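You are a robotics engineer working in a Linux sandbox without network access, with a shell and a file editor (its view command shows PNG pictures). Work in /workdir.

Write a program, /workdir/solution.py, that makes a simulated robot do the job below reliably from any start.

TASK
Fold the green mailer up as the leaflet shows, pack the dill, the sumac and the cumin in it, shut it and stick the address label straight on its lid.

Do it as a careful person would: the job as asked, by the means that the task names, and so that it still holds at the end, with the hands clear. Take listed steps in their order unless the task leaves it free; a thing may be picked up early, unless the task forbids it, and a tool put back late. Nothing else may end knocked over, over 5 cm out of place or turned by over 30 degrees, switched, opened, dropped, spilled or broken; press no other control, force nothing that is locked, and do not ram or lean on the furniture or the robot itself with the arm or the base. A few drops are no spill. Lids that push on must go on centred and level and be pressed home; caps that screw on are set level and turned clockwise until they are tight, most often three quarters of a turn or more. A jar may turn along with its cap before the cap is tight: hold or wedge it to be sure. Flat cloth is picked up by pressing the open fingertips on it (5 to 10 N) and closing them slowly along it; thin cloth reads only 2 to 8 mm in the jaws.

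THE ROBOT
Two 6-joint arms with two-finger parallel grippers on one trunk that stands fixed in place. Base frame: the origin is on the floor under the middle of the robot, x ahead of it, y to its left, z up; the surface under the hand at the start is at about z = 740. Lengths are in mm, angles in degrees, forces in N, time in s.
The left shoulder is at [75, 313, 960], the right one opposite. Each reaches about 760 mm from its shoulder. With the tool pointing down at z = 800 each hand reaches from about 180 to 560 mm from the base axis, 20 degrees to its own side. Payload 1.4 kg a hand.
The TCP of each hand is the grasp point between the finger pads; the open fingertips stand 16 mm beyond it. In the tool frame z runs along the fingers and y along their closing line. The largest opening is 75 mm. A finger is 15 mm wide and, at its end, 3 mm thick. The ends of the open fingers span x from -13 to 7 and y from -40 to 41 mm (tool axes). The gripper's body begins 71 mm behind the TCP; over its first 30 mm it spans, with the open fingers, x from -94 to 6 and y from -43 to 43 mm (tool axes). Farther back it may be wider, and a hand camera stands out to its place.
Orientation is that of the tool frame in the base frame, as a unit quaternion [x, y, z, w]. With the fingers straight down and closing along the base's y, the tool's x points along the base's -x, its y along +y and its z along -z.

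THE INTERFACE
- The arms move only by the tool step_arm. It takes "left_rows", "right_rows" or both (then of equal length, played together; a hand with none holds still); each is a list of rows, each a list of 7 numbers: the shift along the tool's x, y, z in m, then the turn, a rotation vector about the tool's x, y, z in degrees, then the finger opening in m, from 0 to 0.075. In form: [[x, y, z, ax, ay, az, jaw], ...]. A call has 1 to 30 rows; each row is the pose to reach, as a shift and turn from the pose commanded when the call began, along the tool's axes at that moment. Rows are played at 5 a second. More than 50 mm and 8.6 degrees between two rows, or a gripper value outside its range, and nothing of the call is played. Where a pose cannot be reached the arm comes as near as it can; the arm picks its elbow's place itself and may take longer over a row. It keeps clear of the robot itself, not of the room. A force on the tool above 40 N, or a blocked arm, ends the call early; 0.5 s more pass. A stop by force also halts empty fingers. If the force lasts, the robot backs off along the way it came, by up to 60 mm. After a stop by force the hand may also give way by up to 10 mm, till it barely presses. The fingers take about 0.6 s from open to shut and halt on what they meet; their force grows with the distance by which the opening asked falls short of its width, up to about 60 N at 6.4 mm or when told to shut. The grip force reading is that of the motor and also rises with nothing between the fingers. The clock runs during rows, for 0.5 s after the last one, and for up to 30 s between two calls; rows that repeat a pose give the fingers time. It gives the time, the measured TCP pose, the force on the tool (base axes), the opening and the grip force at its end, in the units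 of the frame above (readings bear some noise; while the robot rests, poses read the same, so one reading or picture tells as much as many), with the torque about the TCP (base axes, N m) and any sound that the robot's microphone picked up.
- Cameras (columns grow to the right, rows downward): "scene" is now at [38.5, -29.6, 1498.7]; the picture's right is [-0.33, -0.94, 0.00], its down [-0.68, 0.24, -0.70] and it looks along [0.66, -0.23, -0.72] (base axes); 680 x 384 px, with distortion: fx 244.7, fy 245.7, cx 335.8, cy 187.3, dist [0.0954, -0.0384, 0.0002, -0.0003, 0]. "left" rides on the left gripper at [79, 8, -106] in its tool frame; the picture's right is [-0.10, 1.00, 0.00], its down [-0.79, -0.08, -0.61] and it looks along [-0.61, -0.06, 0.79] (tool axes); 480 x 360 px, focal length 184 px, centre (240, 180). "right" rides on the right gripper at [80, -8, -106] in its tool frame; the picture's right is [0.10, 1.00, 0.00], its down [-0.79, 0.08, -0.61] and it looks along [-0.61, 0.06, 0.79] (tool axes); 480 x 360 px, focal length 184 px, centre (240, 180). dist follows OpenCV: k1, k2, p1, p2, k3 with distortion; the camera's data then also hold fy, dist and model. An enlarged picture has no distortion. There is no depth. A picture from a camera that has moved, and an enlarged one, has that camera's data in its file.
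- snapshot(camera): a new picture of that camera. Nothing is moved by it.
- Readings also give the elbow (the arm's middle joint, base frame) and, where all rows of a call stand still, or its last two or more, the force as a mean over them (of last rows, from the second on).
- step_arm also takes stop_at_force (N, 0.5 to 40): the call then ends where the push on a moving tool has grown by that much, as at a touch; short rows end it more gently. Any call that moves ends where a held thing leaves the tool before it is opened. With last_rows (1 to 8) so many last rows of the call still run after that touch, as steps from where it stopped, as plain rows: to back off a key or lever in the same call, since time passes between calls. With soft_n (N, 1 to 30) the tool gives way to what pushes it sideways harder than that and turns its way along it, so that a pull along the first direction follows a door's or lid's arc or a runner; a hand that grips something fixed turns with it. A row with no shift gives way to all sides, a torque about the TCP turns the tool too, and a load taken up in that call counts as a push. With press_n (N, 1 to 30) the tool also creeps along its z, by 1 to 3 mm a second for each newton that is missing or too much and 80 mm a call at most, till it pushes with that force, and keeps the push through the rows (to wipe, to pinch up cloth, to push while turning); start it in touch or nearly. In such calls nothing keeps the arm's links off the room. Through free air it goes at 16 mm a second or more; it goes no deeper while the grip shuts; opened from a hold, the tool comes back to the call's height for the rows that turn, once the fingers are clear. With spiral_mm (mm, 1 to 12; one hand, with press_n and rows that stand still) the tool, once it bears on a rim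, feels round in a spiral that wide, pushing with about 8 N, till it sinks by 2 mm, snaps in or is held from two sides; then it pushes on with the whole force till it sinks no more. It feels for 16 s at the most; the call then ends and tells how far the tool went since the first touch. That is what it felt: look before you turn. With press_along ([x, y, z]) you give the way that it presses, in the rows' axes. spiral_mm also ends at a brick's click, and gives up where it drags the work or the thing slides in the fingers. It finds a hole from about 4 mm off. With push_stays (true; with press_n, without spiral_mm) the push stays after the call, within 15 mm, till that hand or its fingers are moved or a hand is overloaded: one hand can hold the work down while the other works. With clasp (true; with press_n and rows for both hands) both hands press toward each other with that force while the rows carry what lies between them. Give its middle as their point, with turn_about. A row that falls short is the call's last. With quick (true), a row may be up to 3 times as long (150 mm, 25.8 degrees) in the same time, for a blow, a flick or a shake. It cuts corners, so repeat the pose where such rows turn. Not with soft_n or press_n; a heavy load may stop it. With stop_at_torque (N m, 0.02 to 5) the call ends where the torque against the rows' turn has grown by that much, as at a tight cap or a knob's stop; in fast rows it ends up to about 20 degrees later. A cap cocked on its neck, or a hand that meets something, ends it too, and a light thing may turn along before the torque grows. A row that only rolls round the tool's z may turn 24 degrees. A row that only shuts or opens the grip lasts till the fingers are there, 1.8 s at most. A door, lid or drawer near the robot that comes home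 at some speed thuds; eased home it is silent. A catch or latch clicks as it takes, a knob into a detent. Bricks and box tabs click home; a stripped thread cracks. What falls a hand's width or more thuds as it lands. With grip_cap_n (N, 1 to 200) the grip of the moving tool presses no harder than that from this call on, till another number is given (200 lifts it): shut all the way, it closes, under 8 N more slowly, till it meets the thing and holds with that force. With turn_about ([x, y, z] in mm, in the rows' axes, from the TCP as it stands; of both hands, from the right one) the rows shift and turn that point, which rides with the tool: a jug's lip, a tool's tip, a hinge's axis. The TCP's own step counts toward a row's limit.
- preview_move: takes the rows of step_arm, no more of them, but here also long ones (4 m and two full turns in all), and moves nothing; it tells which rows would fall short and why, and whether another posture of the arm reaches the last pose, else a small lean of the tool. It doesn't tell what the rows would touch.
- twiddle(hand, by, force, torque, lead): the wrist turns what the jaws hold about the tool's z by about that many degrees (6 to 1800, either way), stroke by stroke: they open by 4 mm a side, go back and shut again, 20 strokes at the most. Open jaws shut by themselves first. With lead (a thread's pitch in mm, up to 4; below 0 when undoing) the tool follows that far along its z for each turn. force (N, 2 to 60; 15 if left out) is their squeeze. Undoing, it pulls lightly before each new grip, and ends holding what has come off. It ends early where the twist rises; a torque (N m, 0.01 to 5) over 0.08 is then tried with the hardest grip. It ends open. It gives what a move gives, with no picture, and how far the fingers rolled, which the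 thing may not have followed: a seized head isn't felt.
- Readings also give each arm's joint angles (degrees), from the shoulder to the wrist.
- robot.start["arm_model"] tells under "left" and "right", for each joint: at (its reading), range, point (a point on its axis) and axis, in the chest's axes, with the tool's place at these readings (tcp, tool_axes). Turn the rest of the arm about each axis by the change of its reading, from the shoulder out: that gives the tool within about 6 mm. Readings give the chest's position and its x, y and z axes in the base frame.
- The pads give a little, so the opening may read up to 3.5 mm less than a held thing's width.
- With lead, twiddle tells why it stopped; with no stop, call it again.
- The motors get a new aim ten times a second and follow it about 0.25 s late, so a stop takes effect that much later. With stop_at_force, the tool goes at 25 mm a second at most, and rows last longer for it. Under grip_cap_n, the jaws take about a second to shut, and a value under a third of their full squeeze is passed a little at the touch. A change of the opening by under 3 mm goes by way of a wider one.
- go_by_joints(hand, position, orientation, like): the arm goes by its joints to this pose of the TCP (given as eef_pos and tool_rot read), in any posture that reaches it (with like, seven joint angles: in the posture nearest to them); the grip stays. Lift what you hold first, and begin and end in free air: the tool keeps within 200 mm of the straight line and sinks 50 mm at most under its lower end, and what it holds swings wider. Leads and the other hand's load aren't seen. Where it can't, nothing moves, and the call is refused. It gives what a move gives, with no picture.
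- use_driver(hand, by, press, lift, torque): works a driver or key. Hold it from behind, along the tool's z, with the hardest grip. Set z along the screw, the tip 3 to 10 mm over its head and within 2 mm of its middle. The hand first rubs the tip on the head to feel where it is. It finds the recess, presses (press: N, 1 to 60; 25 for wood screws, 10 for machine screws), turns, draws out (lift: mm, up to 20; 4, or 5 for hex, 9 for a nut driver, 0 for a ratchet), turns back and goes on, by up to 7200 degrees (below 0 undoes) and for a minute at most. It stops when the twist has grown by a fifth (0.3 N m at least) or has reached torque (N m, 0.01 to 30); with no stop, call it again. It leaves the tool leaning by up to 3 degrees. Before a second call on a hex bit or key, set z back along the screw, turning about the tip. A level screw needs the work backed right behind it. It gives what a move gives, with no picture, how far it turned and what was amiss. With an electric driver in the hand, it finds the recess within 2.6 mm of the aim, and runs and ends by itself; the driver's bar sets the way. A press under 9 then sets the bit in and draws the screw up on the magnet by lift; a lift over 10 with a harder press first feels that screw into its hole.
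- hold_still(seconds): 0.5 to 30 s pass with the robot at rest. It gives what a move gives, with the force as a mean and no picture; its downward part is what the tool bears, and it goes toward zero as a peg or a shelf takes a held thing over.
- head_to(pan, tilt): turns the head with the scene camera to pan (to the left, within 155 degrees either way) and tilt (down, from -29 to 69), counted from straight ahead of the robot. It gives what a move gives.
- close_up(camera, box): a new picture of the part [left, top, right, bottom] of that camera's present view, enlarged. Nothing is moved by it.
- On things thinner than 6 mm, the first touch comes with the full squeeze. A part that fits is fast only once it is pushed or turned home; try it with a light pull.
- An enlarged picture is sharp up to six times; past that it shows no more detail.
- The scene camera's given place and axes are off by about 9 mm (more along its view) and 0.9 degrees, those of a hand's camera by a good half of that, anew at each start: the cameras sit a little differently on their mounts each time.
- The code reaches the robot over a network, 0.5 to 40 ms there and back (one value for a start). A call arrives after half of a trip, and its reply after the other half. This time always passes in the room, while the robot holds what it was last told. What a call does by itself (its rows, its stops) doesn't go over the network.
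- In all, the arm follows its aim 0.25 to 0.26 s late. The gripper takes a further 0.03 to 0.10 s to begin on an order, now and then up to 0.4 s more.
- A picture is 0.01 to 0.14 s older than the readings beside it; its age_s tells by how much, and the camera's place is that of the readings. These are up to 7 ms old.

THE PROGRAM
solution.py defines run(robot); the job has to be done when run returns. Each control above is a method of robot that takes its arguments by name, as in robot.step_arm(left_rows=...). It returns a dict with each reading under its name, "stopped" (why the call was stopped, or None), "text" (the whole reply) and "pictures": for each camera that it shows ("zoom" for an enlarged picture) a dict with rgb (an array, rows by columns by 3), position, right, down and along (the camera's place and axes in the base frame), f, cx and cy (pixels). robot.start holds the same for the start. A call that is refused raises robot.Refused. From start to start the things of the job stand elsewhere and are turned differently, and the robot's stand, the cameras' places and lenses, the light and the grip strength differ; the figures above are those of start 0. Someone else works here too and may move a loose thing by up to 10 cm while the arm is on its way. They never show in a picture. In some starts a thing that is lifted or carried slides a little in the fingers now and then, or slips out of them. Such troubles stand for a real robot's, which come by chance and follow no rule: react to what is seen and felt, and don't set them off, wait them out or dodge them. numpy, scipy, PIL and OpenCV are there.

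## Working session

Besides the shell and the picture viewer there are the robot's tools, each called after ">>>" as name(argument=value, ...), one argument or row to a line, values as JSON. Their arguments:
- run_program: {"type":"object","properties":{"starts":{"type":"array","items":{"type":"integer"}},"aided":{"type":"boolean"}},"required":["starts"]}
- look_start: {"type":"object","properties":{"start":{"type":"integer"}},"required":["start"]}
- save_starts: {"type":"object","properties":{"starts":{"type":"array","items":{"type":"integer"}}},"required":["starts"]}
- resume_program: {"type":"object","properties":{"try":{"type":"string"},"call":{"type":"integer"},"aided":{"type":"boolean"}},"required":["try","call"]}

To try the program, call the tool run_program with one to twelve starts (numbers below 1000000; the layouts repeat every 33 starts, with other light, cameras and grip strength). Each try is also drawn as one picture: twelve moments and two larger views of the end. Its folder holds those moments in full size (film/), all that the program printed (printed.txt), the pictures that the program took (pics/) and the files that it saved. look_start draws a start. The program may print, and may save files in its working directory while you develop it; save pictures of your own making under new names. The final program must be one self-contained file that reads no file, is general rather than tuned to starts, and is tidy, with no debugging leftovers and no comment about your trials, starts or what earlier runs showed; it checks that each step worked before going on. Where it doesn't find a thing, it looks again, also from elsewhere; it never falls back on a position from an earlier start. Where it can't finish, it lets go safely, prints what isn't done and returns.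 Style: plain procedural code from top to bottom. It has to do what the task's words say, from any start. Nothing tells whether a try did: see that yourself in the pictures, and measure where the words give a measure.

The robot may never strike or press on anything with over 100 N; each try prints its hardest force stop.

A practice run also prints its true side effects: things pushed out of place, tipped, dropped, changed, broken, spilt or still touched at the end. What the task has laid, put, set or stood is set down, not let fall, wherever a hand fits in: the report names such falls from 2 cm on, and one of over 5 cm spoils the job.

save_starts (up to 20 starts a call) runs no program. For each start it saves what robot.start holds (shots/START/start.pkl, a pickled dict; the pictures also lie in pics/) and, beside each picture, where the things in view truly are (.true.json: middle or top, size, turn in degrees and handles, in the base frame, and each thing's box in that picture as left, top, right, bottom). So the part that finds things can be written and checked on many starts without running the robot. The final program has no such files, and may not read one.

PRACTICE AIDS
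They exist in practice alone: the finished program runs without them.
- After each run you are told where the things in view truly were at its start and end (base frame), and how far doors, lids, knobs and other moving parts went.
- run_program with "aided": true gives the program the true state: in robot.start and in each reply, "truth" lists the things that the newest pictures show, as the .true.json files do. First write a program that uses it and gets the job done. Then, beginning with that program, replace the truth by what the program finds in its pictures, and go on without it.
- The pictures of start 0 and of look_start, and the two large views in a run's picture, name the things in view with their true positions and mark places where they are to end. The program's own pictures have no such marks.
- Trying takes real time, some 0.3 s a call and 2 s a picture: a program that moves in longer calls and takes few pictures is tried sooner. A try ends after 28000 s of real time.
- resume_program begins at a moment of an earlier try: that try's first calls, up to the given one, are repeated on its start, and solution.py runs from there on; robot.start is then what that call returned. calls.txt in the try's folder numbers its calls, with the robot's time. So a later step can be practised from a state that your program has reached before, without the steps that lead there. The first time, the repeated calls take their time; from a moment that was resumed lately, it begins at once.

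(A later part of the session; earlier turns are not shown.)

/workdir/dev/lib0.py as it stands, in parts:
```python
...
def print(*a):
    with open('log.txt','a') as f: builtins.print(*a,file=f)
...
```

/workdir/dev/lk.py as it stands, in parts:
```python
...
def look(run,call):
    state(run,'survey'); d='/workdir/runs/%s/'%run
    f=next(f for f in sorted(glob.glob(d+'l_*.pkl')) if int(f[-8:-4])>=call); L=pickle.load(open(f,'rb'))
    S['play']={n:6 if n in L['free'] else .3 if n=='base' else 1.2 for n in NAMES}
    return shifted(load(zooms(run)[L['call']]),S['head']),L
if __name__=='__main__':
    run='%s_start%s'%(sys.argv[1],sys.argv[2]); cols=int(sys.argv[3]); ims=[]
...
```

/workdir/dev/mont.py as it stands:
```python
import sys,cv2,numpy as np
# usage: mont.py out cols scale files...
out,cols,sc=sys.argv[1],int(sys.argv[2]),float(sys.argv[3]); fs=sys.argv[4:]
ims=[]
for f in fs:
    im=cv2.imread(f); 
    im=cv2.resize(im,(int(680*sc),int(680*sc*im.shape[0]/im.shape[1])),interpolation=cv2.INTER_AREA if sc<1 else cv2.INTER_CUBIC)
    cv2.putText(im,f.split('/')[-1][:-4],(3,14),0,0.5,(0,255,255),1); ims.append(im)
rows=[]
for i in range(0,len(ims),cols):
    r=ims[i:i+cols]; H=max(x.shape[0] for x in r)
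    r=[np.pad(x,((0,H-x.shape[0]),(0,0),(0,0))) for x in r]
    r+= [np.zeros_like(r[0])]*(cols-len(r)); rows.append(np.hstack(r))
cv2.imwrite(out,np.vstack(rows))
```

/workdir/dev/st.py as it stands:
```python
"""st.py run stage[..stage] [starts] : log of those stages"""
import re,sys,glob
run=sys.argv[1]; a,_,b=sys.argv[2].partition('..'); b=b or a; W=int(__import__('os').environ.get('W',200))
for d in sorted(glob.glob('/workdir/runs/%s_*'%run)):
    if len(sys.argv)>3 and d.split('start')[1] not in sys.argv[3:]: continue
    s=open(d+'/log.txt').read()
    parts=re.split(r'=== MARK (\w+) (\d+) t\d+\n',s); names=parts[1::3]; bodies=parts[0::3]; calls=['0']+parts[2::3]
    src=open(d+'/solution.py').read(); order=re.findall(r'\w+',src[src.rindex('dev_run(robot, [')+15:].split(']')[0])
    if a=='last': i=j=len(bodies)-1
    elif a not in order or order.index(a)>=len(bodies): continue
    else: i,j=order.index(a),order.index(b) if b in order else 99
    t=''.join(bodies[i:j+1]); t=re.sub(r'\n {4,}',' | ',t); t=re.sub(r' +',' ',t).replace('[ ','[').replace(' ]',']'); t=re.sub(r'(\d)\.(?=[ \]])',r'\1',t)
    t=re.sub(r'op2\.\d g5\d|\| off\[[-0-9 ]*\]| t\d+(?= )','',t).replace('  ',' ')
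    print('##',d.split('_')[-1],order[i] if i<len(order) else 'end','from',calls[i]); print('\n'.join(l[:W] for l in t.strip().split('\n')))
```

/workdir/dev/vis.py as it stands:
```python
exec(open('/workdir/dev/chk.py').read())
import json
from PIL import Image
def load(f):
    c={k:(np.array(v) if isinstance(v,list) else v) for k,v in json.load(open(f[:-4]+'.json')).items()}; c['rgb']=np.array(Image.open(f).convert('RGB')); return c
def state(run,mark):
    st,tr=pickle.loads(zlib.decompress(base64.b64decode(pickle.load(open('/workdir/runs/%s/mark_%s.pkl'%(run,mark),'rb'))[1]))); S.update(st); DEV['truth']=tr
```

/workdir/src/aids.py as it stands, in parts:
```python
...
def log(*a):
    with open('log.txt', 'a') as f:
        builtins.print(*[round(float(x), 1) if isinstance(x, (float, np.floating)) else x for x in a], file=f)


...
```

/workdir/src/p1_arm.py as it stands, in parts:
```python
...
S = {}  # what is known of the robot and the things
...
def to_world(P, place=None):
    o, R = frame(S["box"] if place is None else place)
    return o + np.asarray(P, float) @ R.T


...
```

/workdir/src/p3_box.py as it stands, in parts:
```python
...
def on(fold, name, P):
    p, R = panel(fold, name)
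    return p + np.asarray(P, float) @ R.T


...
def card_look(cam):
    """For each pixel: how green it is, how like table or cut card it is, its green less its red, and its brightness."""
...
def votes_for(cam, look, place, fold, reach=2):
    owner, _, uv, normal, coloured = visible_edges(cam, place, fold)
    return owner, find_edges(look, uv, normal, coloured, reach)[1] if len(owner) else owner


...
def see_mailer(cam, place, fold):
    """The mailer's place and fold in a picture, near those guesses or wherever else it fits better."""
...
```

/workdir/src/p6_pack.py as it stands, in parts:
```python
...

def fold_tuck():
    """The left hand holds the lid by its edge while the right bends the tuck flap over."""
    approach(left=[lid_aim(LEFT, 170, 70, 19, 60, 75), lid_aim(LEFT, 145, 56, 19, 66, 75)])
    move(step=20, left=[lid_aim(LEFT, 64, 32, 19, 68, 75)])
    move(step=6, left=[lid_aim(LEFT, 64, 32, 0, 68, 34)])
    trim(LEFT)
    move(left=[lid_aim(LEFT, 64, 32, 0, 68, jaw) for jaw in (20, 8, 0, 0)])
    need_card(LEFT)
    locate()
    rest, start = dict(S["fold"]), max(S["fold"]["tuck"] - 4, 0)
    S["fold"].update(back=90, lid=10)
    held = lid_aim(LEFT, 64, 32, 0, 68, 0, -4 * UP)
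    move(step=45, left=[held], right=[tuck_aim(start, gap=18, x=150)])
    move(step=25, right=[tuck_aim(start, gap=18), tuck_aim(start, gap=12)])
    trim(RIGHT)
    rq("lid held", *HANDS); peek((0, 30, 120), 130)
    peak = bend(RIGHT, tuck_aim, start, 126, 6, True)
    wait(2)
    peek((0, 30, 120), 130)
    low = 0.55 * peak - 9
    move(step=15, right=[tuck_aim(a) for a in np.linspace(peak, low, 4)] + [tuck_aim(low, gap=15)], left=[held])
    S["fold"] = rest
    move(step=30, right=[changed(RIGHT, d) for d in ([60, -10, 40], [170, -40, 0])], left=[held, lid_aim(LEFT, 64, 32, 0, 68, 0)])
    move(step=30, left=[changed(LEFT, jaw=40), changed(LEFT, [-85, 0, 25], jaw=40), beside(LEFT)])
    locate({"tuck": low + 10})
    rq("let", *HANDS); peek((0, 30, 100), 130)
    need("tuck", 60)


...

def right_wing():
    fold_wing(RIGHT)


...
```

```bash
cd /workdir; W=200 python3 dev/st.py 069 left_wing..lower_lid 170 | tail -32; ls runs/069_start170/pics | tail -22 | tr '\n' ' '
```

```text
## start170 left_wing from 423
INJECT wing left | look#425 127/1 lid=-3 front=90
#430 hold R[28 -48 32] e[2 0 -1] F[1 -2 3] 
#434 behind L[-114 83 99] e[0 -1 -1] F[-1 5 -2] op40.5 g0 R[28 -48 32] e[3 -1 -1] F[1 0 2] 
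#435 bend 14 3.0 [0 0 0] L[-113 50 98] e[-2 -2 -2] F[-2 7 -1] op40.1 g0 R[28 -49 32] e[3 -1 -1] F[1 0 5] 
#437 bend 24 2.7 [0 0 0] L[-112 43 97] e[-2 1 -3] F[0 7 -2] op40.3 g0 R[28 -49 32] e[3 -1 -1] F[1 -1 6] 
#439 bend 38 2.8 [0 0 0] L[-110 34 97] e[-2 -1 -3] F[-1 6 -2] op40.6 g0 R[28 -49 32] e[3 -1 -1] F[0 0 6] 
#441 bend 54 2.6 [0 0 0] L[-103 28 97] e[-1 -2 -3] F[-2 5 -2] op40.6 g0 R[28 -49 32] e[3 -1 -1] F[0 0 4] 
#443 bend 74 2.4 [0 0 0] L[-92 26 96] e[1 -4 -2] F[-2 -4 1] op40.4 g0 R[29 -49 32] e[3 -2 -1] F[0 0 5] 
#445 wing L[-83 29 96] e[1 -5 0] F[-2 -1 3] op40.5 g0 R[28 -48 32] e[3 -2 -1] F[-1 0 4] 
#447 wing L[-77 30 95] e[2 -2 0] F[-2 0 3] op39.8 g1 R[28 -48 32] e[3 -2 -1] F[0 0 4] 
#449 wing L[-77 31 95] e[2 -2 0] F[-2 -2 3] op39.7 g0 R[28 -48 32] e[3 -2 -1] F[0 0 5] | look#457 192/6 back=96 lid=-10 left wing=63
#457 let L[-177 -14 115] e[2 0 0] F[-1 3 0] op40.8 g0 R[109 -51 114] e[5 -5 1] F[-1 3 0] op39.3 g0
TROUBLE #458 left_wing the left wing crease stands at only 63 degrees | look#468 149/14 lid=-14
#473 hold R[27 -47 31] e[2 0 -2] F[-1 0 4] 
#476 behind L[-115 40 100] e[0 0 0] F[-1 5 -2] op41.2 g0 R[27 -47 31] e[2 0 -2] F[0 -1 4] 
#477 bend 78 3.0 [0 0 0] L[-90 27 97] e[1 -4 0] F[-2 4 -3] op41.2 g0 R[27 -47 31] e[2 0 -2] F[0 -1 3] 
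#479 wing L[-84 29 98] e[0 -3 1] F[-2 1 1] op41.2 g0 R[27 -47 31] e[2 0 -2] F[-1 -1 4] 
#481 wing L[-71 29 93] e[-1 -1 0] F[-3 1 2] op30.6 g0 R[27 -47 31] e[2 0 -2] F[0 0 4] 
#483 wing L[-58 35 91] e[-3 0 -1] F[-4 -3 1] op19.5 g1 R[27 -47 31] e[2 -1 -2] F[1 -1 4] | look#491 170/14 back=99 left wing=87
#491 let L[-181 -19 116] e[0 0 1] F[-1 1 -1] op40.8 g0 R[107 -52 113] e[3 -5 0] F[-1 1 -1] op39.8 g0
#496 ready R[-8 51 126] e[7 -1 -21] F[1 -5 2] r[-1 -5 -1]
 #499 TEXT heard: thud, thud, thud, thud
#499 lid R[-12 -41 69] e[3 2 -8] F[0 0 2] r[1 -2 -1] | look#503 -7/7 lid=44 front=58 box[576 -212 -122] | look#505 24/5 back=95 lid=35 front=90 tuck=-4 box[133 4 -165] | look#507 21/7 back=99 tuck=99 
TROUBLE #510 lower_lid the mailer was not found
UNREACH left [-271.3 -61.4 246.3] [-11.5 7.8 93.8 86 55.8 -89.3] 5.9
UNREACH right [299.6 -86.5 252.6] [-17.3 6.4 99.3 86 52.3 -36.6] 2.2 | look#518 0/0 back=123 base=24 lid=-15 box[610 273 -62] | look#520 -4/11 tuck=42 back=106 base=0 box[136 -1 -125] | look#522 -5/10
TROUBLE #525 lower_lid the mailer was not found | look#529 0/0 tuck=72 back=123 base=24 lid=-15 box[610 273 -62] | look#531 1/10 tuck=37 back=108 base=0 box[135 1 -127] | look#533 1/11 tuck=34 | look#
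TROUBLE #536 lower_lid the mailer was not found
572_scene.json 572_scene.png 573_zoom.json 573_zoom.png 576_zoom.json 576_zoom.png 577_scene.json 577_scene.png 578_zoom.json 578_zoom.png 579_scene.json 579_scene.png 580_zoom.json 580_zoom.png 581_scene.json 581_scene.png 582_zoom.json 582_zoom.png 583_scene.json 583_scene.png 584_zoom.json 584_zoom.png 
```

```bash
cd /workdir; cat dev/pic.py; python3 dev/lk.py 069 170 2 457 491; cp /tmp/a.png /tmp/b.png; python3 dev/pic.py 069 170 3 0.8 492 497 500; for s in 165 170 172 173 175 178 179; do W=130 python3 dev/st.py 069 lower_lid $s | head -4; done; grep -h "ready R" runs/067*/log.txt | cut -c1-90
```

```text
"""pic.py RUN START cols scale call... : montage (/tmp/a.png) of the first zoom at or after each call"""
import sys,glob,os,subprocess
d='/workdir/runs/%s_start%s/'%(sys.argv[1],sys.argv[2])
calls=[int(l.split()[0]) for l in open(d+'calls.txt') if 'close_up' in l]
pics=sorted(glob.glob(d+'pics/*_zoom.png'),key=lambda f:int(os.path.basename(f).split('_')[0]))
if len(calls)!=len(pics): print('mismatch',len(calls),len(pics))
k0=len(calls)-len(pics)
fs=[pics[next(i for i,c in enumerate(calls) if c>=int(a))-k0] for a in sys.argv[5:]]
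print([os.path.basename(f) for f in fs])
subprocess.run(['python3','/workdir/dev/mont.py','/tmp/a.png',sys.argv[3],sys.argv[4]]+fs)
457 [401 19 -92] {'front': 91, 'back': 96, 'lid': -10, 'tuck': 71, 'left front ear': 89, 'left back ear': 89, 'left outer': 90, 'left top': 81, 'left inner': 98, 'left wing': 63, 'right front ear': 89, 'right back ear': 89, 'right outer': 90, 'right top': 81, 'right inner': 98, 'right wing': 86}
491 [402 18 -92] {'front': 90, 'back': 99, 'lid': -15, 'tuck': 72, 'left front ear': 89, 'left back ear': 89, 'left outer': 90, 'left top': 81, 'left inner': 98, 'left wing': 87, 'right front ear': 89, 'right back ear': 89, 'right outer': 90, 'right top': 81, 'right inner': 98, 'right wing': 86}
['538_zoom.png', '544_zoom.png', '547_zoom.png']
## start165 lower_lid from 455
#459 ready R[-15 41 144] e[0 -3 -3] F[1 1 10]
#462 lid R[-16 -44 75] e[-1 0 -2] F[1 -1 3] | look#466 212/2 lid=43
#466 let R[105 -42 151] e[-1 2 -1] F[0 4 -1]
## start170 lower_lid from 492
#496 ready R[-8 51 126] e[7 -1 -21] F[1 -5 2] r[-1 -5 -1]
 #499 TEXT heard: thud, thud, thud, thud
#499 lid R[-12 -41 69] e[3 2 -8] F[0 0 2] r[1 -2 -1] | look#503 -7/7 lid=44 front=58 box[576 -212 -122] | look#505 24/5 back=95 li
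## start172 lower_lid from 467
#471 ready R[-14 50 142] e[1 -1 -5] F[1 -3 8]
#474 lid R[-15 -42 74] e[0 2 -3] F[1 0 4] | look#478 200/5 back=94 lid=42
#478 let R[105 -42 149] e[-1 3 -2] F[0 3 -1]
## start173 lower_lid from 503
look#505 193/24 back=82
#509 ready R[-14 17 138] e[1 -3 -6] F[0 0 8]
#512 lid R[-15 -48 74] e[0 -4 -3] F[1 -2 5] | look#516 189/2 lid=41 front=92 back=93 box[412 19 -87]
## start175 lower_lid from 439
#445 ready R[-16 47 144] e[-1 -3 -4] F[1 -3 10]
#448 lid R[-16 -41 71] e[-1 2 -6] F[1 -1 5] r[2 0 -1] | look#452 158/6 lid=44
#452 let R[103 -42 152] e[-2 3 0] F[-1 3 -2]
## start178 lower_lid from 486
#493 ready R[-15 44 143] e[0 -2 -4] F[1 1 10]
#496 lid R[-15 -43 73] e[0 0 -4] F[2 0 4] | look#500 210/2 lid=44
#500 let R[107 -40 152] e[2 3 0] F[0 4 -1]
## start179 lower_lid from 482
#487 ready R[-15 41 143] e[0 -3 -4] F[0 -4 9]
#490 lid R[-14 -44 75] e[1 0 -2] F[1 0 3] | look#494 203/2 back=93 front=91 lid=43
#494 let R[107 -41 150] e[2 1 -1] F[0 4 -1]
#458 t649 ready R[-14 51 143] e[1 -3 -4] F[-1 -3 8]
#460 t663 ready R[-16 43 143] e[-1 -2 -4] F[2 -3 9]
#447 t633 ready R[-14 48 143] e[1 -5 -4] F[1 -4 9]
#462 t656 ready R[-15 47 143] e[0 -2 -4] F[2 -1 10]
#433 t611 ready R[-15 41 143] e[0 -3 -4] F[1 -3 9]
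#502 t731 ready R[-15 41 143] e[0 -3 -4] F[1 -4 9]
#439 t620 ready R[-14 42 143] e[1 -2 -4] F[0 -1 9]
#440 t616 ready R[-16 42 144] e[-1 -4 -4] F[0 1 10]
#444 t633 ready R[-13 15 139] e[2 -4 -6] F[-1 -1 7]
#464 t673 ready R[-11 7 124] e[4 4 -14] F[0 0 1] r[1 -3 -1]
#441 t635 ready R[-14 43 144] e[1 -4 -4] F[-1 -4 9]
#445 t616 ready R[-16 44 143] e[-1 -2 -4] F[0 1 9]
```

View /tmp/b.png

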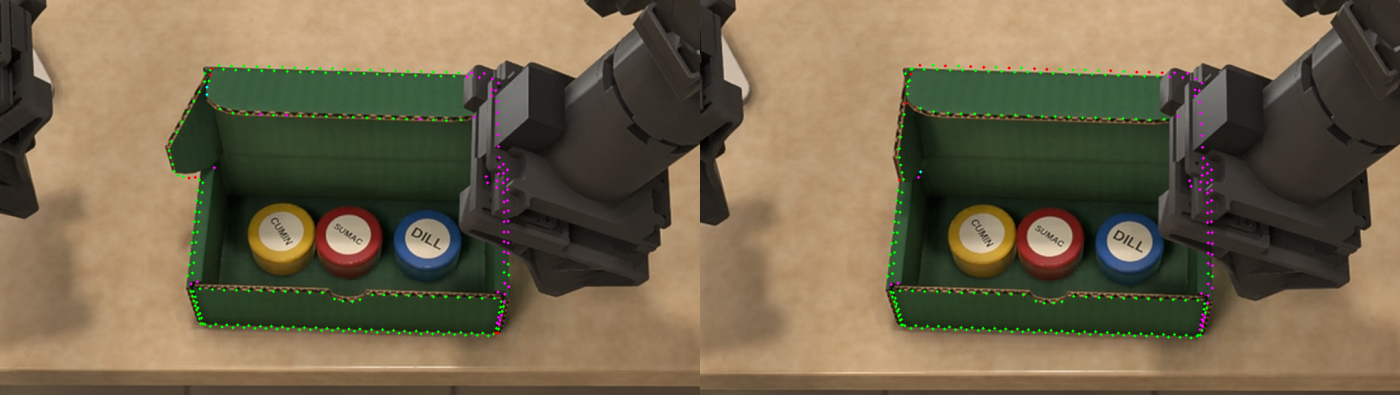

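View /tmp/a.png

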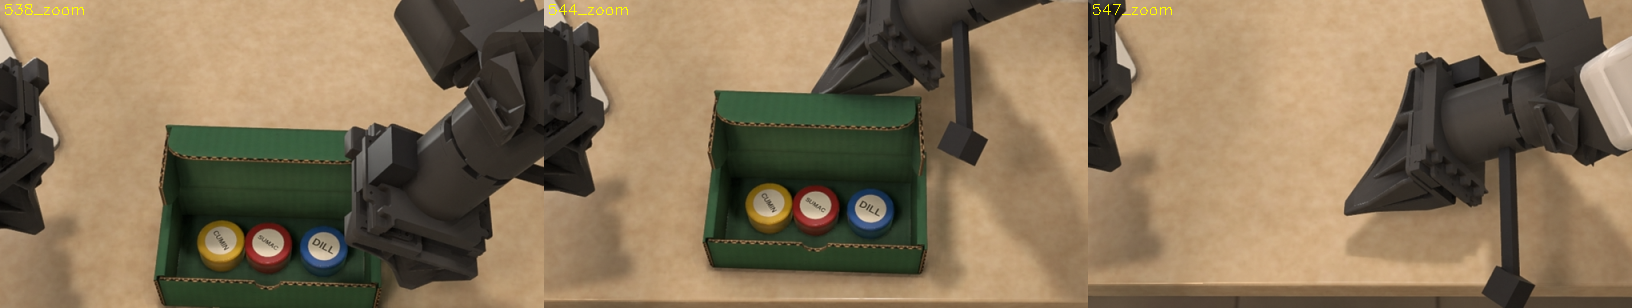

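```bash
cd /workdir; W=250 python3 dev/st.py 069 left_side 166 | sed -n '9,22p'; W=250 python3 dev/st.py 069 right_side 171 | sed -n '5,30p'; grep -h "^{'\|{'fw" runs/065_*/log.txt | grep -o "'fw': [0-9.]*\|'bw': [0-9.]*\|'lid': [0-9.-]*" | tr '\n' ' ' | cut -c1-900
```

```text
#221 lifted L[-228 -14 57] e[0 -2 1] F[0 0 2] R[97 -2 77] e[7 -5 -2] F[-1 1 -2] 
#223 under L[-186 -14 88] e[1 -2 1] F[-2 0 -2] R[95 -3 74] e[5 -6 -2] F[3 -2 1] | look#226 187/17 left top=8 left inner=5 left outer=88
#226 up L[-112 -9 58] e[2 0 2] F[-1 0 3] op56.4 g0 R[89 1 6] e[-1 0 0] F[3 0 6] 
#228 rolled L[-80 -5 9] e[-1 -1 -2] F[1 1 1] op37.3 g2 R[90 2 6] e[-1 0 0] F[-3 2 0] 
INJECT side left
TROUBLE #229 roll_side made-up trouble | look#233 129/21 left inner=55 left outer=53 left top=31 box[379 62 -87]
#236 rolled L[-66 -1 19] e[13 4 9] F[-4 -10 26] r[1 -2 -2] op46.9 g54 R[100 3 6] e[7 0 0] F[3 3 1] 
TROUBLE #237 roll_side the inner wall stands edgeways in the jaws | look#241 153/8 box[384 53 -89]
#244 rolled L[-66 -7 15] e[12 -2 4] F[-4 -7 16] r[-1 -4 0] op48.5 g60 R[96 1 5] e[12 -1 -1] F[7 2 5] 
TROUBLE #245 roll_side the inner wall stands edgeways in the jaws | look#252 130/9 box[381 53 -89]
TROUBLE #252 left_side the left inner crease stands at only 55 degrees | look#260 257/4 left inner=11 front=76 left outer=44 left top=78 back=80 | look#265 164/1 back=77 box[388 56 -86]
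#265 hold L[-57 -52 26] e[1 4 0] F[-1 -2 8] | look#267 175/2 box[373 55 -90] | look#270 125/5 left outer=40 front=87 left top=75
#273 one R[89 25 28] e[0 2 0] F[0 0 0] op2.7 g10
#275 drawn R[89 21 19] e[0 2 3] F[1 -3 9] op2.9 g6
#269 up L[-91 -6 14] e[-3 -3 0] F[-2 1 4] op8.7 g50 R[113 -4 63] e[-3 6 7] F[2 -3 2] r[2 0 0] op56.2 g0
#271 rolled L[-91 -6 14] e[-4 -3 0] F[3 1 -1] op8.6 g50 R[77 3 16] e[-1 7 6] F[1 -2 3] op36.8 g0
INJECT side right
TROUBLE #272 roll_side made-up trouble | look#276 101/2 right top=56 right outer=51 right inner=58 box[391 70 -91]
 #279 TEXT stopped in row 1 (right hand): the held thing left the tool; the commanded pose is now the measured one
 #279 STOPPED stopped in row 1 (right hand): the held thing left the tool; the commanded pose is now the measured one
#280 rolled L[-92 -5 14] e[-3 -4 0] F[-2 -2 0] op8.6 g50 R[75 -1 15] e[-4 3 5] F[0 -1 0] op36.9 g0
#285 low R[77 -1 12] e[-3 3 2] F[-4 3 -3] r[3 2 0] op36.0 g1
#287 pinched R[88 -6 9] e[-1 -1 -1] F[0 1 1] op9.3 g7
#289 press R[91 -5 7] e[2 0 1] F[3 -3 12] r[2 1 0] op9.1 g7
#291 press R[91 -7 5] e[2 -2 0] F[0 -2 19] op9.1 g7
#293 open R[97 -4 8] e[8 1 3] F[1 -3 11] r[3 -1 0] op29.2 g0
#299 top R[88 -4 57] e[0 1 -1] F[0 -2 17]
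#304 rolled L[-92 -6 14] e[-5 -5 0] F[-1 -1 1] op8.6 g50 R[74 1 17] e[-5 6 6] F[3 -2 0] op35.1 g0
#309 low R[76 -3 10] e[-4 2 1] F[-3 3 -1] r[3 2 0] op36.2 g0
#311 pinched R[89 -7 9] e[0 -2 -1] F[2 -2 2] op10.0 g1
#313 press R[91 -7 7] e[1 -2 1] F[4 -5 14] op9.9 g1
#315 press R[91 -8 5] e[2 -3 0] F[4 -3 20] op9.9 g1
#317 open R[97 -6 8] e[7 -1 3] F[2 -2 10] r[3 -1 0] op30.1 g0
#324 top R[86 -4 56] e[-2 1 -2] F[1 -3 21] | look#329 100/1 back=90 right top=81 right outer=43 front=87 right inner=98 | look#332 85/31 box[399 17 -90]
{}
'fw': 88.5 'bw': 83.4 'lid': 0.5 'fw': 88.9 'bw': 91.4 'lid': 91.5 'fw': 88.8 'bw': 91.4 'lid': 91.5 'fw': 89.1 'bw': 85.3 'lid': -0.1 'fw': 88.9 'bw': 91.4 'lid': 91.5 'fw': 88.8 'bw': 91.4 'lid': 91.5 'fw': 88.6 'bw': 88.2 'lid': 0.6 'fw': 88.0 'bw': 91.4 'lid': 91.5 'fw': 87.9 'bw': 91.4 'lid': 91.5 'fw': 88.6 'bw': 88.3 'lid': 0.6 'fw': 88.9 'bw': 91.4 'lid': 91.5 'fw': 88.8 'bw': 91.4 'lid': 91.5 'fw': 89.2 'bw': 87.6 'lid': 0.5 'fw': 87.4 'bw': 91.4 'lid': 91.5 'fw': 87.3 'bw': 91.4 'lid': 91.5 'fw': 89.1 'bw': 87.5 'lid': 0.6 'fw': 88.9 'bw': 91.4 'lid': 91.5 'fw': 88.8 'bw': 91.4 'lid': 91.5 'fw': 90.0 'bw': 86.5 'lid': 0.2 'fw': 88.9 'bw': 91.4 'lid': 91.5 'fw': 88.8 'bw': 91.4 'lid': 91.5 'fw': 88.2 'bw': 85.6 'lid': 0.6 'fw': 88.8 'bw': 91.4 'lid': 91.5 'fw': 88.7 'bw': 91.4 'lid': 91.5 'fw': 89.4 'bw': 87.1 'lid': 0.3 'fw': 88.9 'bw': 91.4 'lid': 91.5 'fw': 88.8 'bw': 91.4 'l
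```

```bash
cd /workdir; python3 dev/lk.py 069 166 3 233 241 252; cp /tmp/a.png /tmp/b.png; python3 dev/pic.py 069 171 4 0.55 271 276 280 285 291 293 299 329
```

```text
233 [379 62 -87] {'front': 90, 'back': 87, 'left front ear': 87, 'left back ear': 91, 'left outer': 53, 'left top': 31, 'left inner': 55, 'right front ear': 87, 'right back ear': 90}
241 [384 53 -89] {'front': 90, 'back': 87, 'left front ear': 87, 'left back ear': 91, 'left outer': 51, 'left top': 30, 'left inner': 54, 'right front ear': 87, 'right back ear': 90}
252 [381 53 -89] {'front': 90, 'back': 89, 'left front ear': 87, 'left back ear': 91, 'left outer': 51, 'left top': 30, 'left inner': 55, 'right front ear': 87, 'right back ear': 90}
['311_zoom.png', '315_zoom.png', '321_zoom.png', '326_zoom.png', '332_zoom.png', '334_zoom.png', '340_zoom.png', '370_zoom.png']
```

View /tmp/b.png

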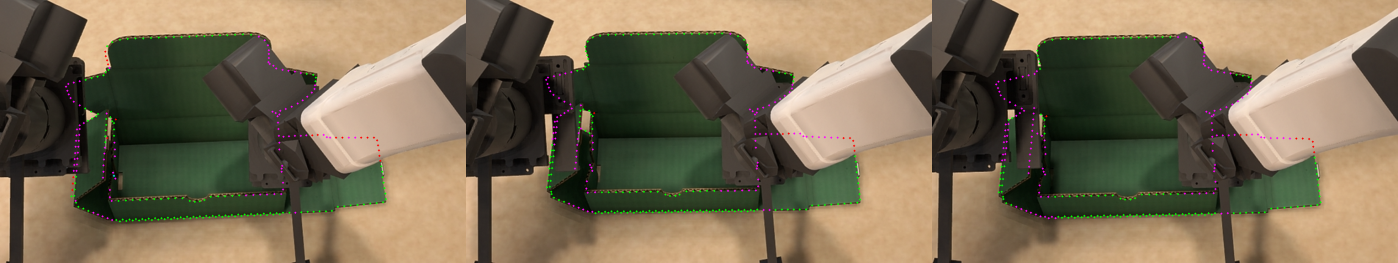

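View /tmp/a.png

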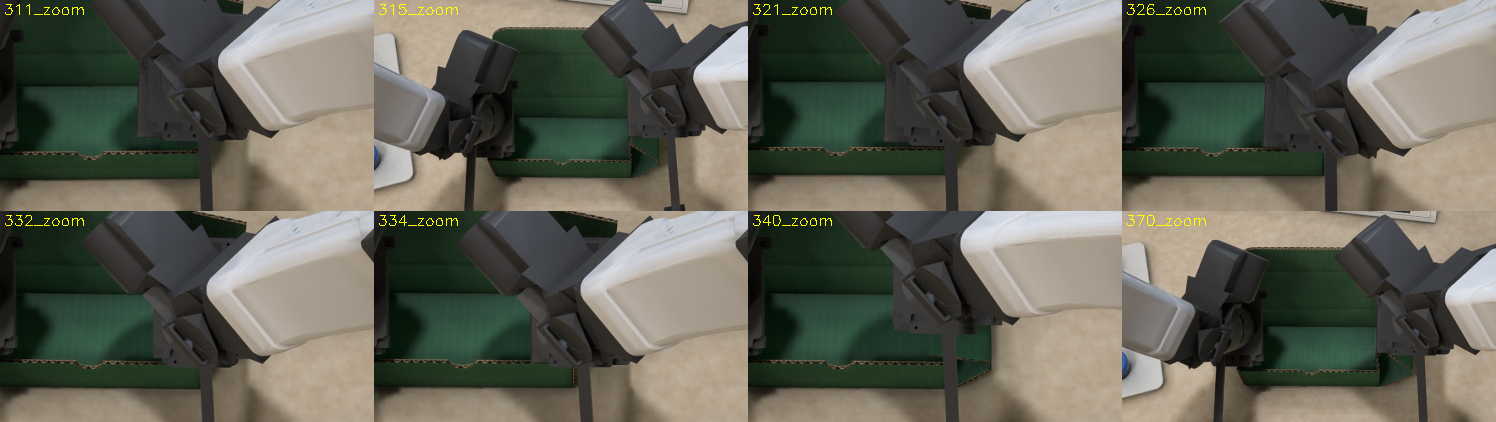

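```bash
cd /workdir; python3 - <<'EOF'
import re,glob
for f in sorted(glob.glob('runs/06[579]_*/log.txt')):
    out=[]
    for l in open(f):
        m=re.match(r'#\d+ t\d+ (rolled|pinched|press|top) (.*)',l)
        if m:
            if m[1]=='rolled':
                h=[x for x in re.findall(r'([LR])\[[^]]*\] e\[([^]]*)\].*?op([\d.]+)',l) if float(x[2])>15]
                out.append('\n  '*0+'| %s e(%s)'%(h[0][0],','.join(h[0][1].replace('.','').split())) if h else '|?')
            elif m[1]=='pinched': out.append('p'+'/'.join(re.search(r'op([\d.]+) g(\d+)',l).groups()))
            else: out.append(m[1][0].upper())
        elif 'click' in l and 'heard' in l: out.append('*')
        elif 'INJECT side' in l: out.append('INJ')
    print(f[5:-8].replace('start',''),' '.join(out)[:150])
EOF
```

```text
Traceback (most recent call last):
  File "<stdin>", line 10, in <module>
AttributeError: 'NoneType' object has no attribute 'groups'
```

```bash
cd /workdir; cat > dev/clk.py <<'EOF'
import re,glob,sys
for f in sorted(glob.glob('/workdir/runs/%s_*/log.txt'%sys.argv[1])):
    out=[]
    for l in open(f):
        if 'MARK right_side' in l: break
        m=re.match(r'#\d+ t\d+ (rolled|pinched|press|top) (.*)',l)
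        if m:
            if m[1]=='rolled':
                h=[x for x in re.findall(r'([LR])\[[^]]*\] e\[([^]]*)\].*?op([\d.]+)',l) if float(x[2])>15]
                out.append('| %s(%s)'%(h[0][0],','.join(h[0][1].replace('.','').split())) if h else '|?')
            elif m[1]=='pinched': out.append('/'.join(re.search(r'op([\d.]+) g(\d+)',l).groups()))
            else: out.append(m[1][0].upper())
        elif 'click' in l and 'heard' in l: out.append('*')
        elif 'INJECT side' in l: out.append('INJ')
    print(f.split('/')[-2].replace('start',''),' '.join(out)[:150])
EOF
python3 dev/clk.py '06[579]'
```

```text
065_38 | L(2,0,0) 9.4/24 * P | R(-2,7,5) 10.2/1 * P
065_41 | L(1,-1,0) 9.3/8 * P | R(-2,9,4) 9.4/7 * P
065_44 | L(-1,-2,1) 10.2/6 * P | R(-1,0,0) 9.4/5 * P
065_47 | L(2,-1,-1) 9.4/2 P * P | R(1,-1,-1) 8.8/20 * P
065_49 | L(1,-1,2) 10.3/6 P * P | R(-1,-1,1) 9.5/2 * P
065_50 | L(1,-1,0) 8.8/24 * P | R(0,4,4) 9.3/3 * P
065_52 | L(0,-2,1) 9.0/28 * P | R(-2,0,1) 9.5/2 * P
065_54 | L(1,-2,0) 9.4/7 * P | R(-1,5,4) * 9.0/23
065_56 | L(0,-1,-1) 9.1/9 P * P | R(-1,0,0) 9.3/9 P * P
065_59 | L(1,-1,-1) 9.5/5 * P | R(-2,8,5) 9.3/7 * P
065_61 | L(2,-1,0) 9.0/6 * P | R(-2,6,4) 9.3/5 * P
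065_64 | L(2,0,1) 9.1/3 * P | R(-1,5,3) * 9.3/4
067_134 | L(2,-2,-1) | L(-2,-5,1) 50.9/48 T | L(2,-4,-1) 49.1/56 T | L(10,3,7) 45.7/55 T
067_135 | L(0,-2,-1) 10.2/6 * P | R(-1,0,3) 9.4/5 * P
067_136 | L(1,-2,0) 12.7/0 * P | R(-2,8,4) * 9.3/4
067_141 | L(1,0,1) 9.0/22 * P | R(0,7,4) 9.1/6 P * P
067_144 | L(1,-2,-1) 9.3/4 P P * T | R(-2,8,3) 9.7/3 * P
067_150 | L(1,-1,-1) * 9.4/2 | R(-2,7,5) 9.3/7 * P
067_152 | L(1,-1,0) 10.2/5 P * P | R(-1,-1,0) 9.6/2 * P
067_154 | L(2,-1,2) 9.5/2 * P | R(0,5,3) 12.8/0 * P
067_156 | L(1,-1,0) 9.0/8 * P | R(-1,5,4) 9.4/4 * P
067_159 | L(3,-2,0) 9.4/4 * P | R(-1,5,4) * 9.8/1
067_162 | L(0,-1,-1) 9.3/4 * P | R(-2,8,6) 9.5/2 * P
067_164 | L(1,-1,0) 9.5/2 * P | R(-2,-1,0) 9.1/2 * P
069_165 | L(2,-1,2) 10.0/0 * P | R(-2,-2,0) 9.0/2 * P
069_166 | L(-1,-1,-2) INJ | L(13,4,9) | L(12,-2,4) | L(5,-6,-1) | L(-6,-5,-2) | L(14,-2,6) | R(1,-2,-1) 8.7/24 P P T | R(-9,-4,3) | R(1,-2,2)
069_170 | L(1,-1,0) 9.3/4 * P | R(-2,9,3) 9.5/5 * P
069_171 | L(0,0,0) 9.2/7 * P | R(-1,7,6) INJ | R(-4,3,5) 9.3/7 P P T | R(-5,6,6) 10.0/1 P P T
069_172 | L(2,-1,0) 10.1/6 * P | R(-2,8,4) 9.8/4 * P
069_173 | L(1,-1,0) 10.4/5 P P * T | R(0,-1,-1) 9.3/8 P P * T
069_175 | L(2,-1,-1) 8.9/26 * P | R(-2,8,6) 10.3/0 * P
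069_176 | L(1,-2,0) 9.3/1 * P | R(-2,-1,0) INJ | R(-19,0,11) | R(-11,-5,2)
069_178 | L(2,-1,0) 9.4/8 * P | R(0,6,4) 9.0/8 * P
069_179 | L(1,-1,0) 9.8/0 P * T | R(-3,13,7) 9.4/7 P P * T
069_180 | L(0,-1,-1) INJ | L(15,2,10) 9.2/7 P P T | L(0,-4,-1)
069_185 | L(1,-1,1) INJ | L(12,3,9) | L(14,-3,6) | R(-1,0,2) 9.7/6 P P T | R(-18,-2,7) | R(-7,0,5)
```

```bash
cd /workdir; cat > /tmp/t2.py <<'EOF'
import sys,re
src=open('/workdir/dev/lk.py').read().split("if __name__")[0]; exec(src)
def ridge(place,fold): return to_world(on(fold,'lid',[10,188,1.4]),place)[0], to_world(on(fold,'lid',[10,140,1.4]),place)[0]
for s in sys.argv[1:]:
    run='069_start'+s; t=open('/workdir/runs/%s/log.txt'%run).read(); M={a:int(b) for a,b in re.findall(r'MARK (\w+) (\d+)',t)}
    calls=[int(f[-8:-4]) for f in sorted(glob.glob('/workdir/runs/%s/l_*.pkl'%run))]
    for st in ('pack','fold_tuck','right_wing','left_wing','lower_lid'):
        if st not in M: continue
        c=max(c for c in calls if c<=M[st]); cam,L=look(run,c)
        a=votes_for(cam,card_look(cam),L['place'],L['seen'])[1]
        S['play'].update(back=1.2,front=1.2)
        f=dict(L['seen']); f['lid']=(f['lid']+f['back']-90 if st=='lower_lid' else 2); f['back']=90 if st=='lower_lid' else 88; f['front']=89
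        sc,ag,pl,fo=see_mailer(cam,L['box'],f)
        print(s,st,'old %d/%d b%.0f l%.0f t%.0f'%(a.sum(),(a<0).sum(),L['seen']['back'],L['seen']['lid'],L['seen']['tuck']),'new %d/%d b%.0f l%.0f t%.0f'%(sc,ag,fo['back'],fo['lid'],fo['tuck']),'d',np.round(np.subtract(ridge(pl,fo),ridge(L['place'],L['seen'])),1),np.round(pl-L['place'],1))
EOF
python3 /tmp/t2.py 165 170 172 > /tmp/o1 & python3 /tmp/t2.py 173 175 178 > /tmp/o2; wait; cat /tmp/o1 /tmp/o2
```

```text
165 pack old 222/5 b85 l1 t0 new 220/6 b87 l-1 t0 d [-0.1 -0.4] [ 1. -0.  0.]
165 fold_tuck old 258/4 b90 l1 t73 new 259/3 b88 l4 t72 d [0.  0.9] [ 0.1  0.  -0. ]
165 right_wing old 201/4 b92 l-2 t73 new 203/4 b89 l3 t72 d [0.2 1.4] [-0.9 -0.2 -0. ]
165 left_wing old 204/3 b93 l-3 t73 new 205/2 b88 l3 t74 d [2.1 3.5] [ 0.1 -0.1  0. ]
165 lower_lid old 212/2 b93 l43 t75 new 169/24 b90 l47 t75 d [1.1 2.2] [ 0.8 -0.  -0. ]
170 pack old 225/6 b85 l0 t0 new 224/4 b87 l-2 t1 d [-0.3 -1.2] [-0.7 -0.1 -0.1]
170 fold_tuck old 252/7 b89 l1 t72 new 252/7 b89 l2 t72 d [-0.1  0.1] [-0.1  0.  -0. ]
170 right_wing old 207/2 b91 l-1 t72 new 208/3 b89 l3 t71 d [0.2 1.4] [-0. -0. -0.]
170 left_wing old 170/14 b99 l-15 t72 new 136/22 b88 l4 t72 d [-0.4  5.7] [1.  0.4 0. ]
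172 pack old 225/5 b84 l1 t0 new 221/6 b87 l-2 t1 d [-0.2 -0.8] [0.6 0.  0.1]
172 fold_tuck old 263/2 b91 l1 t70 new 259/5 b89 l4 t68 d [-0.2  0.7] [-0.4  0.   0. ]
172 right_wing old 223/16 b94 l-5 t70 new 192/31 b88 l4 t70 d [2.6 4.7] [ 0.9 -0.  -0.1]
172 left_wing old 198/3 b98 l-13 t69 new 147/19 b88 l3 t69 d [0.8 6. ] [1.4 0.4 0.1]
172 lower_lid old 200/5 b94 l42 t69 new 179/16 b90 l47 t68 d [0.8 1.8] [-0.7  0.2  0. ]
173 pack old 225/6 b84 l1 t0 new 221/5 b87 l-2 t1 d [-0.4 -1.3] [ 0.2  0.1 -0.1]
173 fold_tuck old 253/6 b90 l1 t72 new 256/5 b89 l3 t72 d [-0.   0.4] [-0.1 -0.  -0. ]
173 right_wing old 168/43 b90 l-0 t72 new 149/56 b88 l3 t72 d [0.6 1.5] [ 0.2  0.1 -0.2]
173 left_wing old 164/5 b92 l13 t72 new 152/6 b88 l19 t72 d [1.2 2.8] [0.6 0.3 0.2]
173 lower_lid old 189/2 b93 l41 t73 new 179/7 b91 l43 t74 d [0.3 0.7] [-0.2 -0.1  0.1]
175 pack old 220/5 b84 l2 t0 new 218/8 b87 l-1 t0 d [-0.4 -1.1] [0.7 0.1 0. ]
175 fold_tuck old 249/5 b89 l1 t73 new 248/4 b89 l2 t73 d [0.  0.3] [-0.1  0.   0. ]
175 right_wing old 192/24 b90 l-3 t72 new 181/36 b89 l-1 t71 d [0.6 1.6] [1.3 0.  0.3]
175 left_wing old 194/2 b94 l-8 t73 new 161/16 b88 l1 t73 d [0.9 3.2] [-0.1  0.3 -0. ]
175 lower_lid old 158/6 b93 l44 t74 new 153/9 b91 l48 t74 d [0.4 1. ] [-0.8  0.   0.2]
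178 pack old 223/4 b85 l1 t0 new 221/4 b87 l-2 t1 d [-0.3 -1.1] [-0.  0.  0.]
178 fold_tuck old 260/4 b90 l1 t72 new 255/7 b89 l3 t71 d [-0.1  0.3] [-0.2  0.  -0. ]
178 right_wing old 208/4 b92 l-3 t71 new 194/2 b89 l3 t70 d [-0.8  1.6] [0.6 0.1 0.1]
178 left_wing old 181/13 b93 l-4 t72 new 187/2 b89 l3 t71 d [-1.3  1.4] [0.1 0.1 0. ]
178 lower_lid old 210/2 b93 l44 t74 new 211/2 b90 l47 t74 d [0.7 1.5] [-0.2 -0.   0. ]
```

```bash
cd /workdir; W=170 python3 dev/st.py 069 pack 185 | tail -42;  W=200 python3 dev/st.py 069 pack 170 178
```

```text
#446 fetch L[-354 354 30] e[3 -1 -3] F[0 7 4]
#447 fetch L[-352 342 30] e[3 -1 -3] F[0 7 4]
#448 fetch L[-351 319 11] e[3 -12 -22] F[0 5 2] r[-4 0 1] | dill [769 357 748] 0.87 | dill [779 357 748] 0.84 
#463 fetch L[-356 365 29] e[1 -3 -4] F[1 -2 7]
#464 fetch L[-355 354 30] e[1 -3 -3] F[0 7 4]
#465 fetch L[-354 342 30] e[0 -3 -3] F[-1 6 5]
#466 fetch L[-353 320 11] e[0 -13 -22] F[1 5 2] r[-4 0 1] | dill [768 357 748] 0.87 | dill [775 358 748] 0.82 
#481 fetch L[-357 362 30] e[1 -3 -3] F[0 -7 7]
#482 fetch L[-356 350 30] e[0 -2 -3] F[-1 4 4]
#483 fetch L[-355 338 30] e[0 -2 -3] F[-2 5 5]
#484 fetch L[-353 326 31] e[1 -3 -2] F[-1 5 5]
#485 fetch L[-353 304 11] e[-1 -13 -22] F[0 4 0] r[-4 0 1] | dill [759 356 748] 0.86 | dill [766 357 748] 0.81 
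#500 fetch L[-354 351 30] e[2 -3 -3] F[0 2 6]
#501 fetch L[-354 341 30] e[2 -2 -3] F[0 6 4]
#502 fetch L[-353 329 30] e[1 -2 -3] F[0 6 4]
#503 fetch L[-352 317 30] e[0 -2 -3] F[0 5 5]
#504 fetch L[-350 296 11] e[1 -11 -22] F[-1 5 1] r[-4 0 1] | dill [754 358 748] 0.84 | dill [760 358 748] 0.79 
#519 fetch L[-354 346 30] e[3 -3 -3] F[0 0 7]
#520 fetch L[-353 334 30] e[2 -3 -3] F[-1 5 4]
#521 fetch L[-352 323 31] e[2 -2 -2] F[-1 6 5]
#522 fetch L[-351 301 11] e[2 -12 -22] F[0 5 1] r[-4 0 1] | dill [753 358 748] 0.87 
TROUBLE #526 pack the dill is out of reach | look#530 106/33 | dill [753 358 748] 0.87 | sumac [413 -32 743] 0.65 | cumin [413 13 743] 0.85 | dill [759 361 748] 0.80 
#541 fetch L[-357 349 29] e[3 1 -4] F[0 -7 9]
#542 fetch L[-356 336 29] e[2 0 -4] F[-1 6 5]
#543 fetch L[-354 325 29] e[2 0 -4] F[0 6 5]
#544 fetch L[-354 312 30] e[2 0 -3] F[-1 5 6]
#545 fetch L[-353 289 10] e[2 -11 -23] F[-1 5 2] r[-5 0 1] | dill [742 357 748] 0.87 | dill [749 361 748] 0.80 
#555 fetch L[-358 337 29] e[2 -1 -4] F[0 2 8]
#556 fetch L[-357 326 29] e[1 0 -4] F[0 5 4]
#557 fetch L[-356 313 29] e[0 -2 -4] F[0 4 6]
#558 fetch L[-354 303 29] e[1 0 -4] F[-1 5 4]
#559 fetch L[-354 280 11] e[0 -11 -22] F[-2 4 2] r[-5 0 0] | dill [732 357 748] 0.87 | dill [745 362 748] 0.73 | dill [737 358 748] 0.74 
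#576 fetch L[-356 324 29] e[0 -3 -4] F[0 3 8]
#577 fetch L[-354 310 29] e[0 -4 -4] F[-1 5 6]
#578 fetch L[-353 300 29] e[0 -3 -4] F[0 5 6]
#579 fetch L[-352 288 29] e[0 -2 -4] F[0 3 8]
#580 fetch L[-350 265 11] e[0 -14 -22] F[-1 4 2] r[-4 0 0] | dill [717 356 748] 0.87 | dill [722 358 748] 0.71 
#592 tin L[-355 315 18] e[0 6 3] F[2 -7 1] op40.9 g60
#596 set L[-44 5 18] e[0 2 1] F[0 0 2] op40.9 g60 | dill [416 69 743] 0.75 
TROUBLE #600 pack the dill is not in its place in the mailer | look#606 107/33 | dill [417 69 743] 0.76 | sumac [413 -32 743] 0.65 | cumin [413 13 743] 0.83 | dill [416 7
#616 tin L[-59 8 10] e[0 0 0] F[-1 -1 3] op42.4 g54
#621 set L[-46 8 12] e[2 4 1] F[0 0 2] op42.4 g54 | look#624 105/35 back=84 | dill [418 56 743] 0.76
## start170 pack from 278
dill [531 293 748] 0.77 | sumac [604 335 748] 0.68 | cumin [677 378 748] 0.78 | dill [535 295 748] 0.69 
#289 tin L[-279 140 13] e[1 3 0] F[1 0 1] op40.7 g50
#294 set L[51 8 12] e[3 4 1] F[1 0 1] op40.7 g50 | look#297 226/5 lid=0 | dill [401 -30 743] 0.68 | sumac [615 340 748] 0.64 
#306 tin L[-326 221 16] e[0 4 3] F[0 -7 2] r[2 0 0] op41.0 g51
#311 set L[5 7 13] e[4 3 2] F[-1 -1 2] op41.0 g51 | look#314 229/5 box[393 16 -91] | sumac [400 21 743] 0.69 | cumin [694 383 748] 0.72 
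#322 tin L[-370 305 17] e[0 4 2] F[1 -2 3] r[2 0 0] op39.7 g50
#326 set L[-44 5 15] e[1 2 0] F[0 1 2] op39.7 g50 | cumin [399 79 743] 0.89 
TROUBLE #330 pack the cumin is not in its place in the mailer | dill [400 -29 743] 0.68 | sumac [400 23 743] 0.69 | cumin [399 80 743] 0.89 | cumin [398 45 743] 0.20 
#347 tin L[-63 6 9] e[0 1 -1] F[-1 -1 5] op43.1 g47
#353 set L[-45 8 12] e[3 4 1] F[-2 1 2] op43.0 g47 | look#356 225/6 front=87 box[393 20 -92] | cumin [402 65 743] 0.89
## start178 pack from 274
dill [548 469 748] 0.85 | sumac [618 422 748] 0.66 | cumin [688 375 748] 0.78 | dill [556 474 748] 0.85 
#283 tin L[-458 145 14] e[0 1 1] F[-1 4 7] r[2 0 0] op40.5 g52
#289 set L[52 8 14] e[4 4 3] F[0 0 2] op40.5 g52 | dill [418 -29 743] 0.66 | sumac [624 432 748] 0.62 
#299 tin L[-419 222 18] e[-3 8 4] F[-2 6 3] r[3 1 0] op40.9 g53
#304 set L[4 8 13] e[2 4 1] F[-1 0 2] op40.9 g53 | sumac [419 22 743] 0.64 | cumin [703 382 748] 0.67 
#316 tin L[-365 300 17] e[0 3 2] F[1 -8 1] op40.3 g52
#321 set L[-43 8 15] e[2 4 -1] F[1 -1 1] op40.3 g52 | cumin [416 77 743] 0.86 
TROUBLE #325 pack the cumin is not in its place in the mailer | dill [418 -29 743] 0.66 | sumac [419 22 743] 0.64 | cumin [417 77 743] 0.85 | cumin [416 44 743] 0.18 
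#342 tin L[-60 8 11] e[0 0 0] F[-2 -3 2] op42.4 g48
#347 set L[-46 8 11] e[2 4 0] F[-1 1 5] op42.4 g48 | cumin [417 63 743] 0.86
```

```bash
cd /workdir; for f in $(grep -l "fetch L" runs/*/log.txt | grep -v 069_); do echo $f; grep -B1 -A1 "fetch L" $f | grep -v '^--' | sed 's/  */ /g; s/| off.*//' | cut -c1-75 | head -14; done | tail -60; python3 dev/pic.py 069 185 3 0.7 448 485 580
```

```text
runs/063_start53/log.txt
 cumin [411 13 743] 0.88 e[1 0 0]
#329 t499 fetch L[-345 389 29] e[2 0 -4] F[0 -9 10] r[2 -2 2]
 fw=87 bw=86
#331 t501 fetch L[-339 341 29] e[4 0 -4] F[0 5 6] r[2 -2 2]
 dill [686 347 748] 0.83 e[-2 -3 0]
runs/067_start152/log.txt
 cumin [408 22 743] 0.87 
#324 t508 fetch L[-316 383 30] e[1 -2 -3] F[-1 -6 9]
#326 t510 fetch L[-314 327 11] e[1 -12 -22] F[0 6 2] r[-3 0 1]
 dill [745 336 748] 0.75 
#336 t532 fetch L[-315 352 30] e[0 -1 -3] F[1 -4 9]
#338 t533 fetch L[-314 312 11] e[0 -11 -22] F[0 5 1] r[-3 0 1]
 dill [725 335 748] 0.83 
 dill [746 333 748] 0.70 
#352 t563 fetch L[-311 352 30] e[1 -2 -3] F[-2 -4 9]
#354 t565 fetch L[-310 321 30] e[1 -2 -3] F[0 5 4]
 dill [664 331 748] 0.82 
['495_zoom.png', '534_zoom.png', '632_zoom.png']
```

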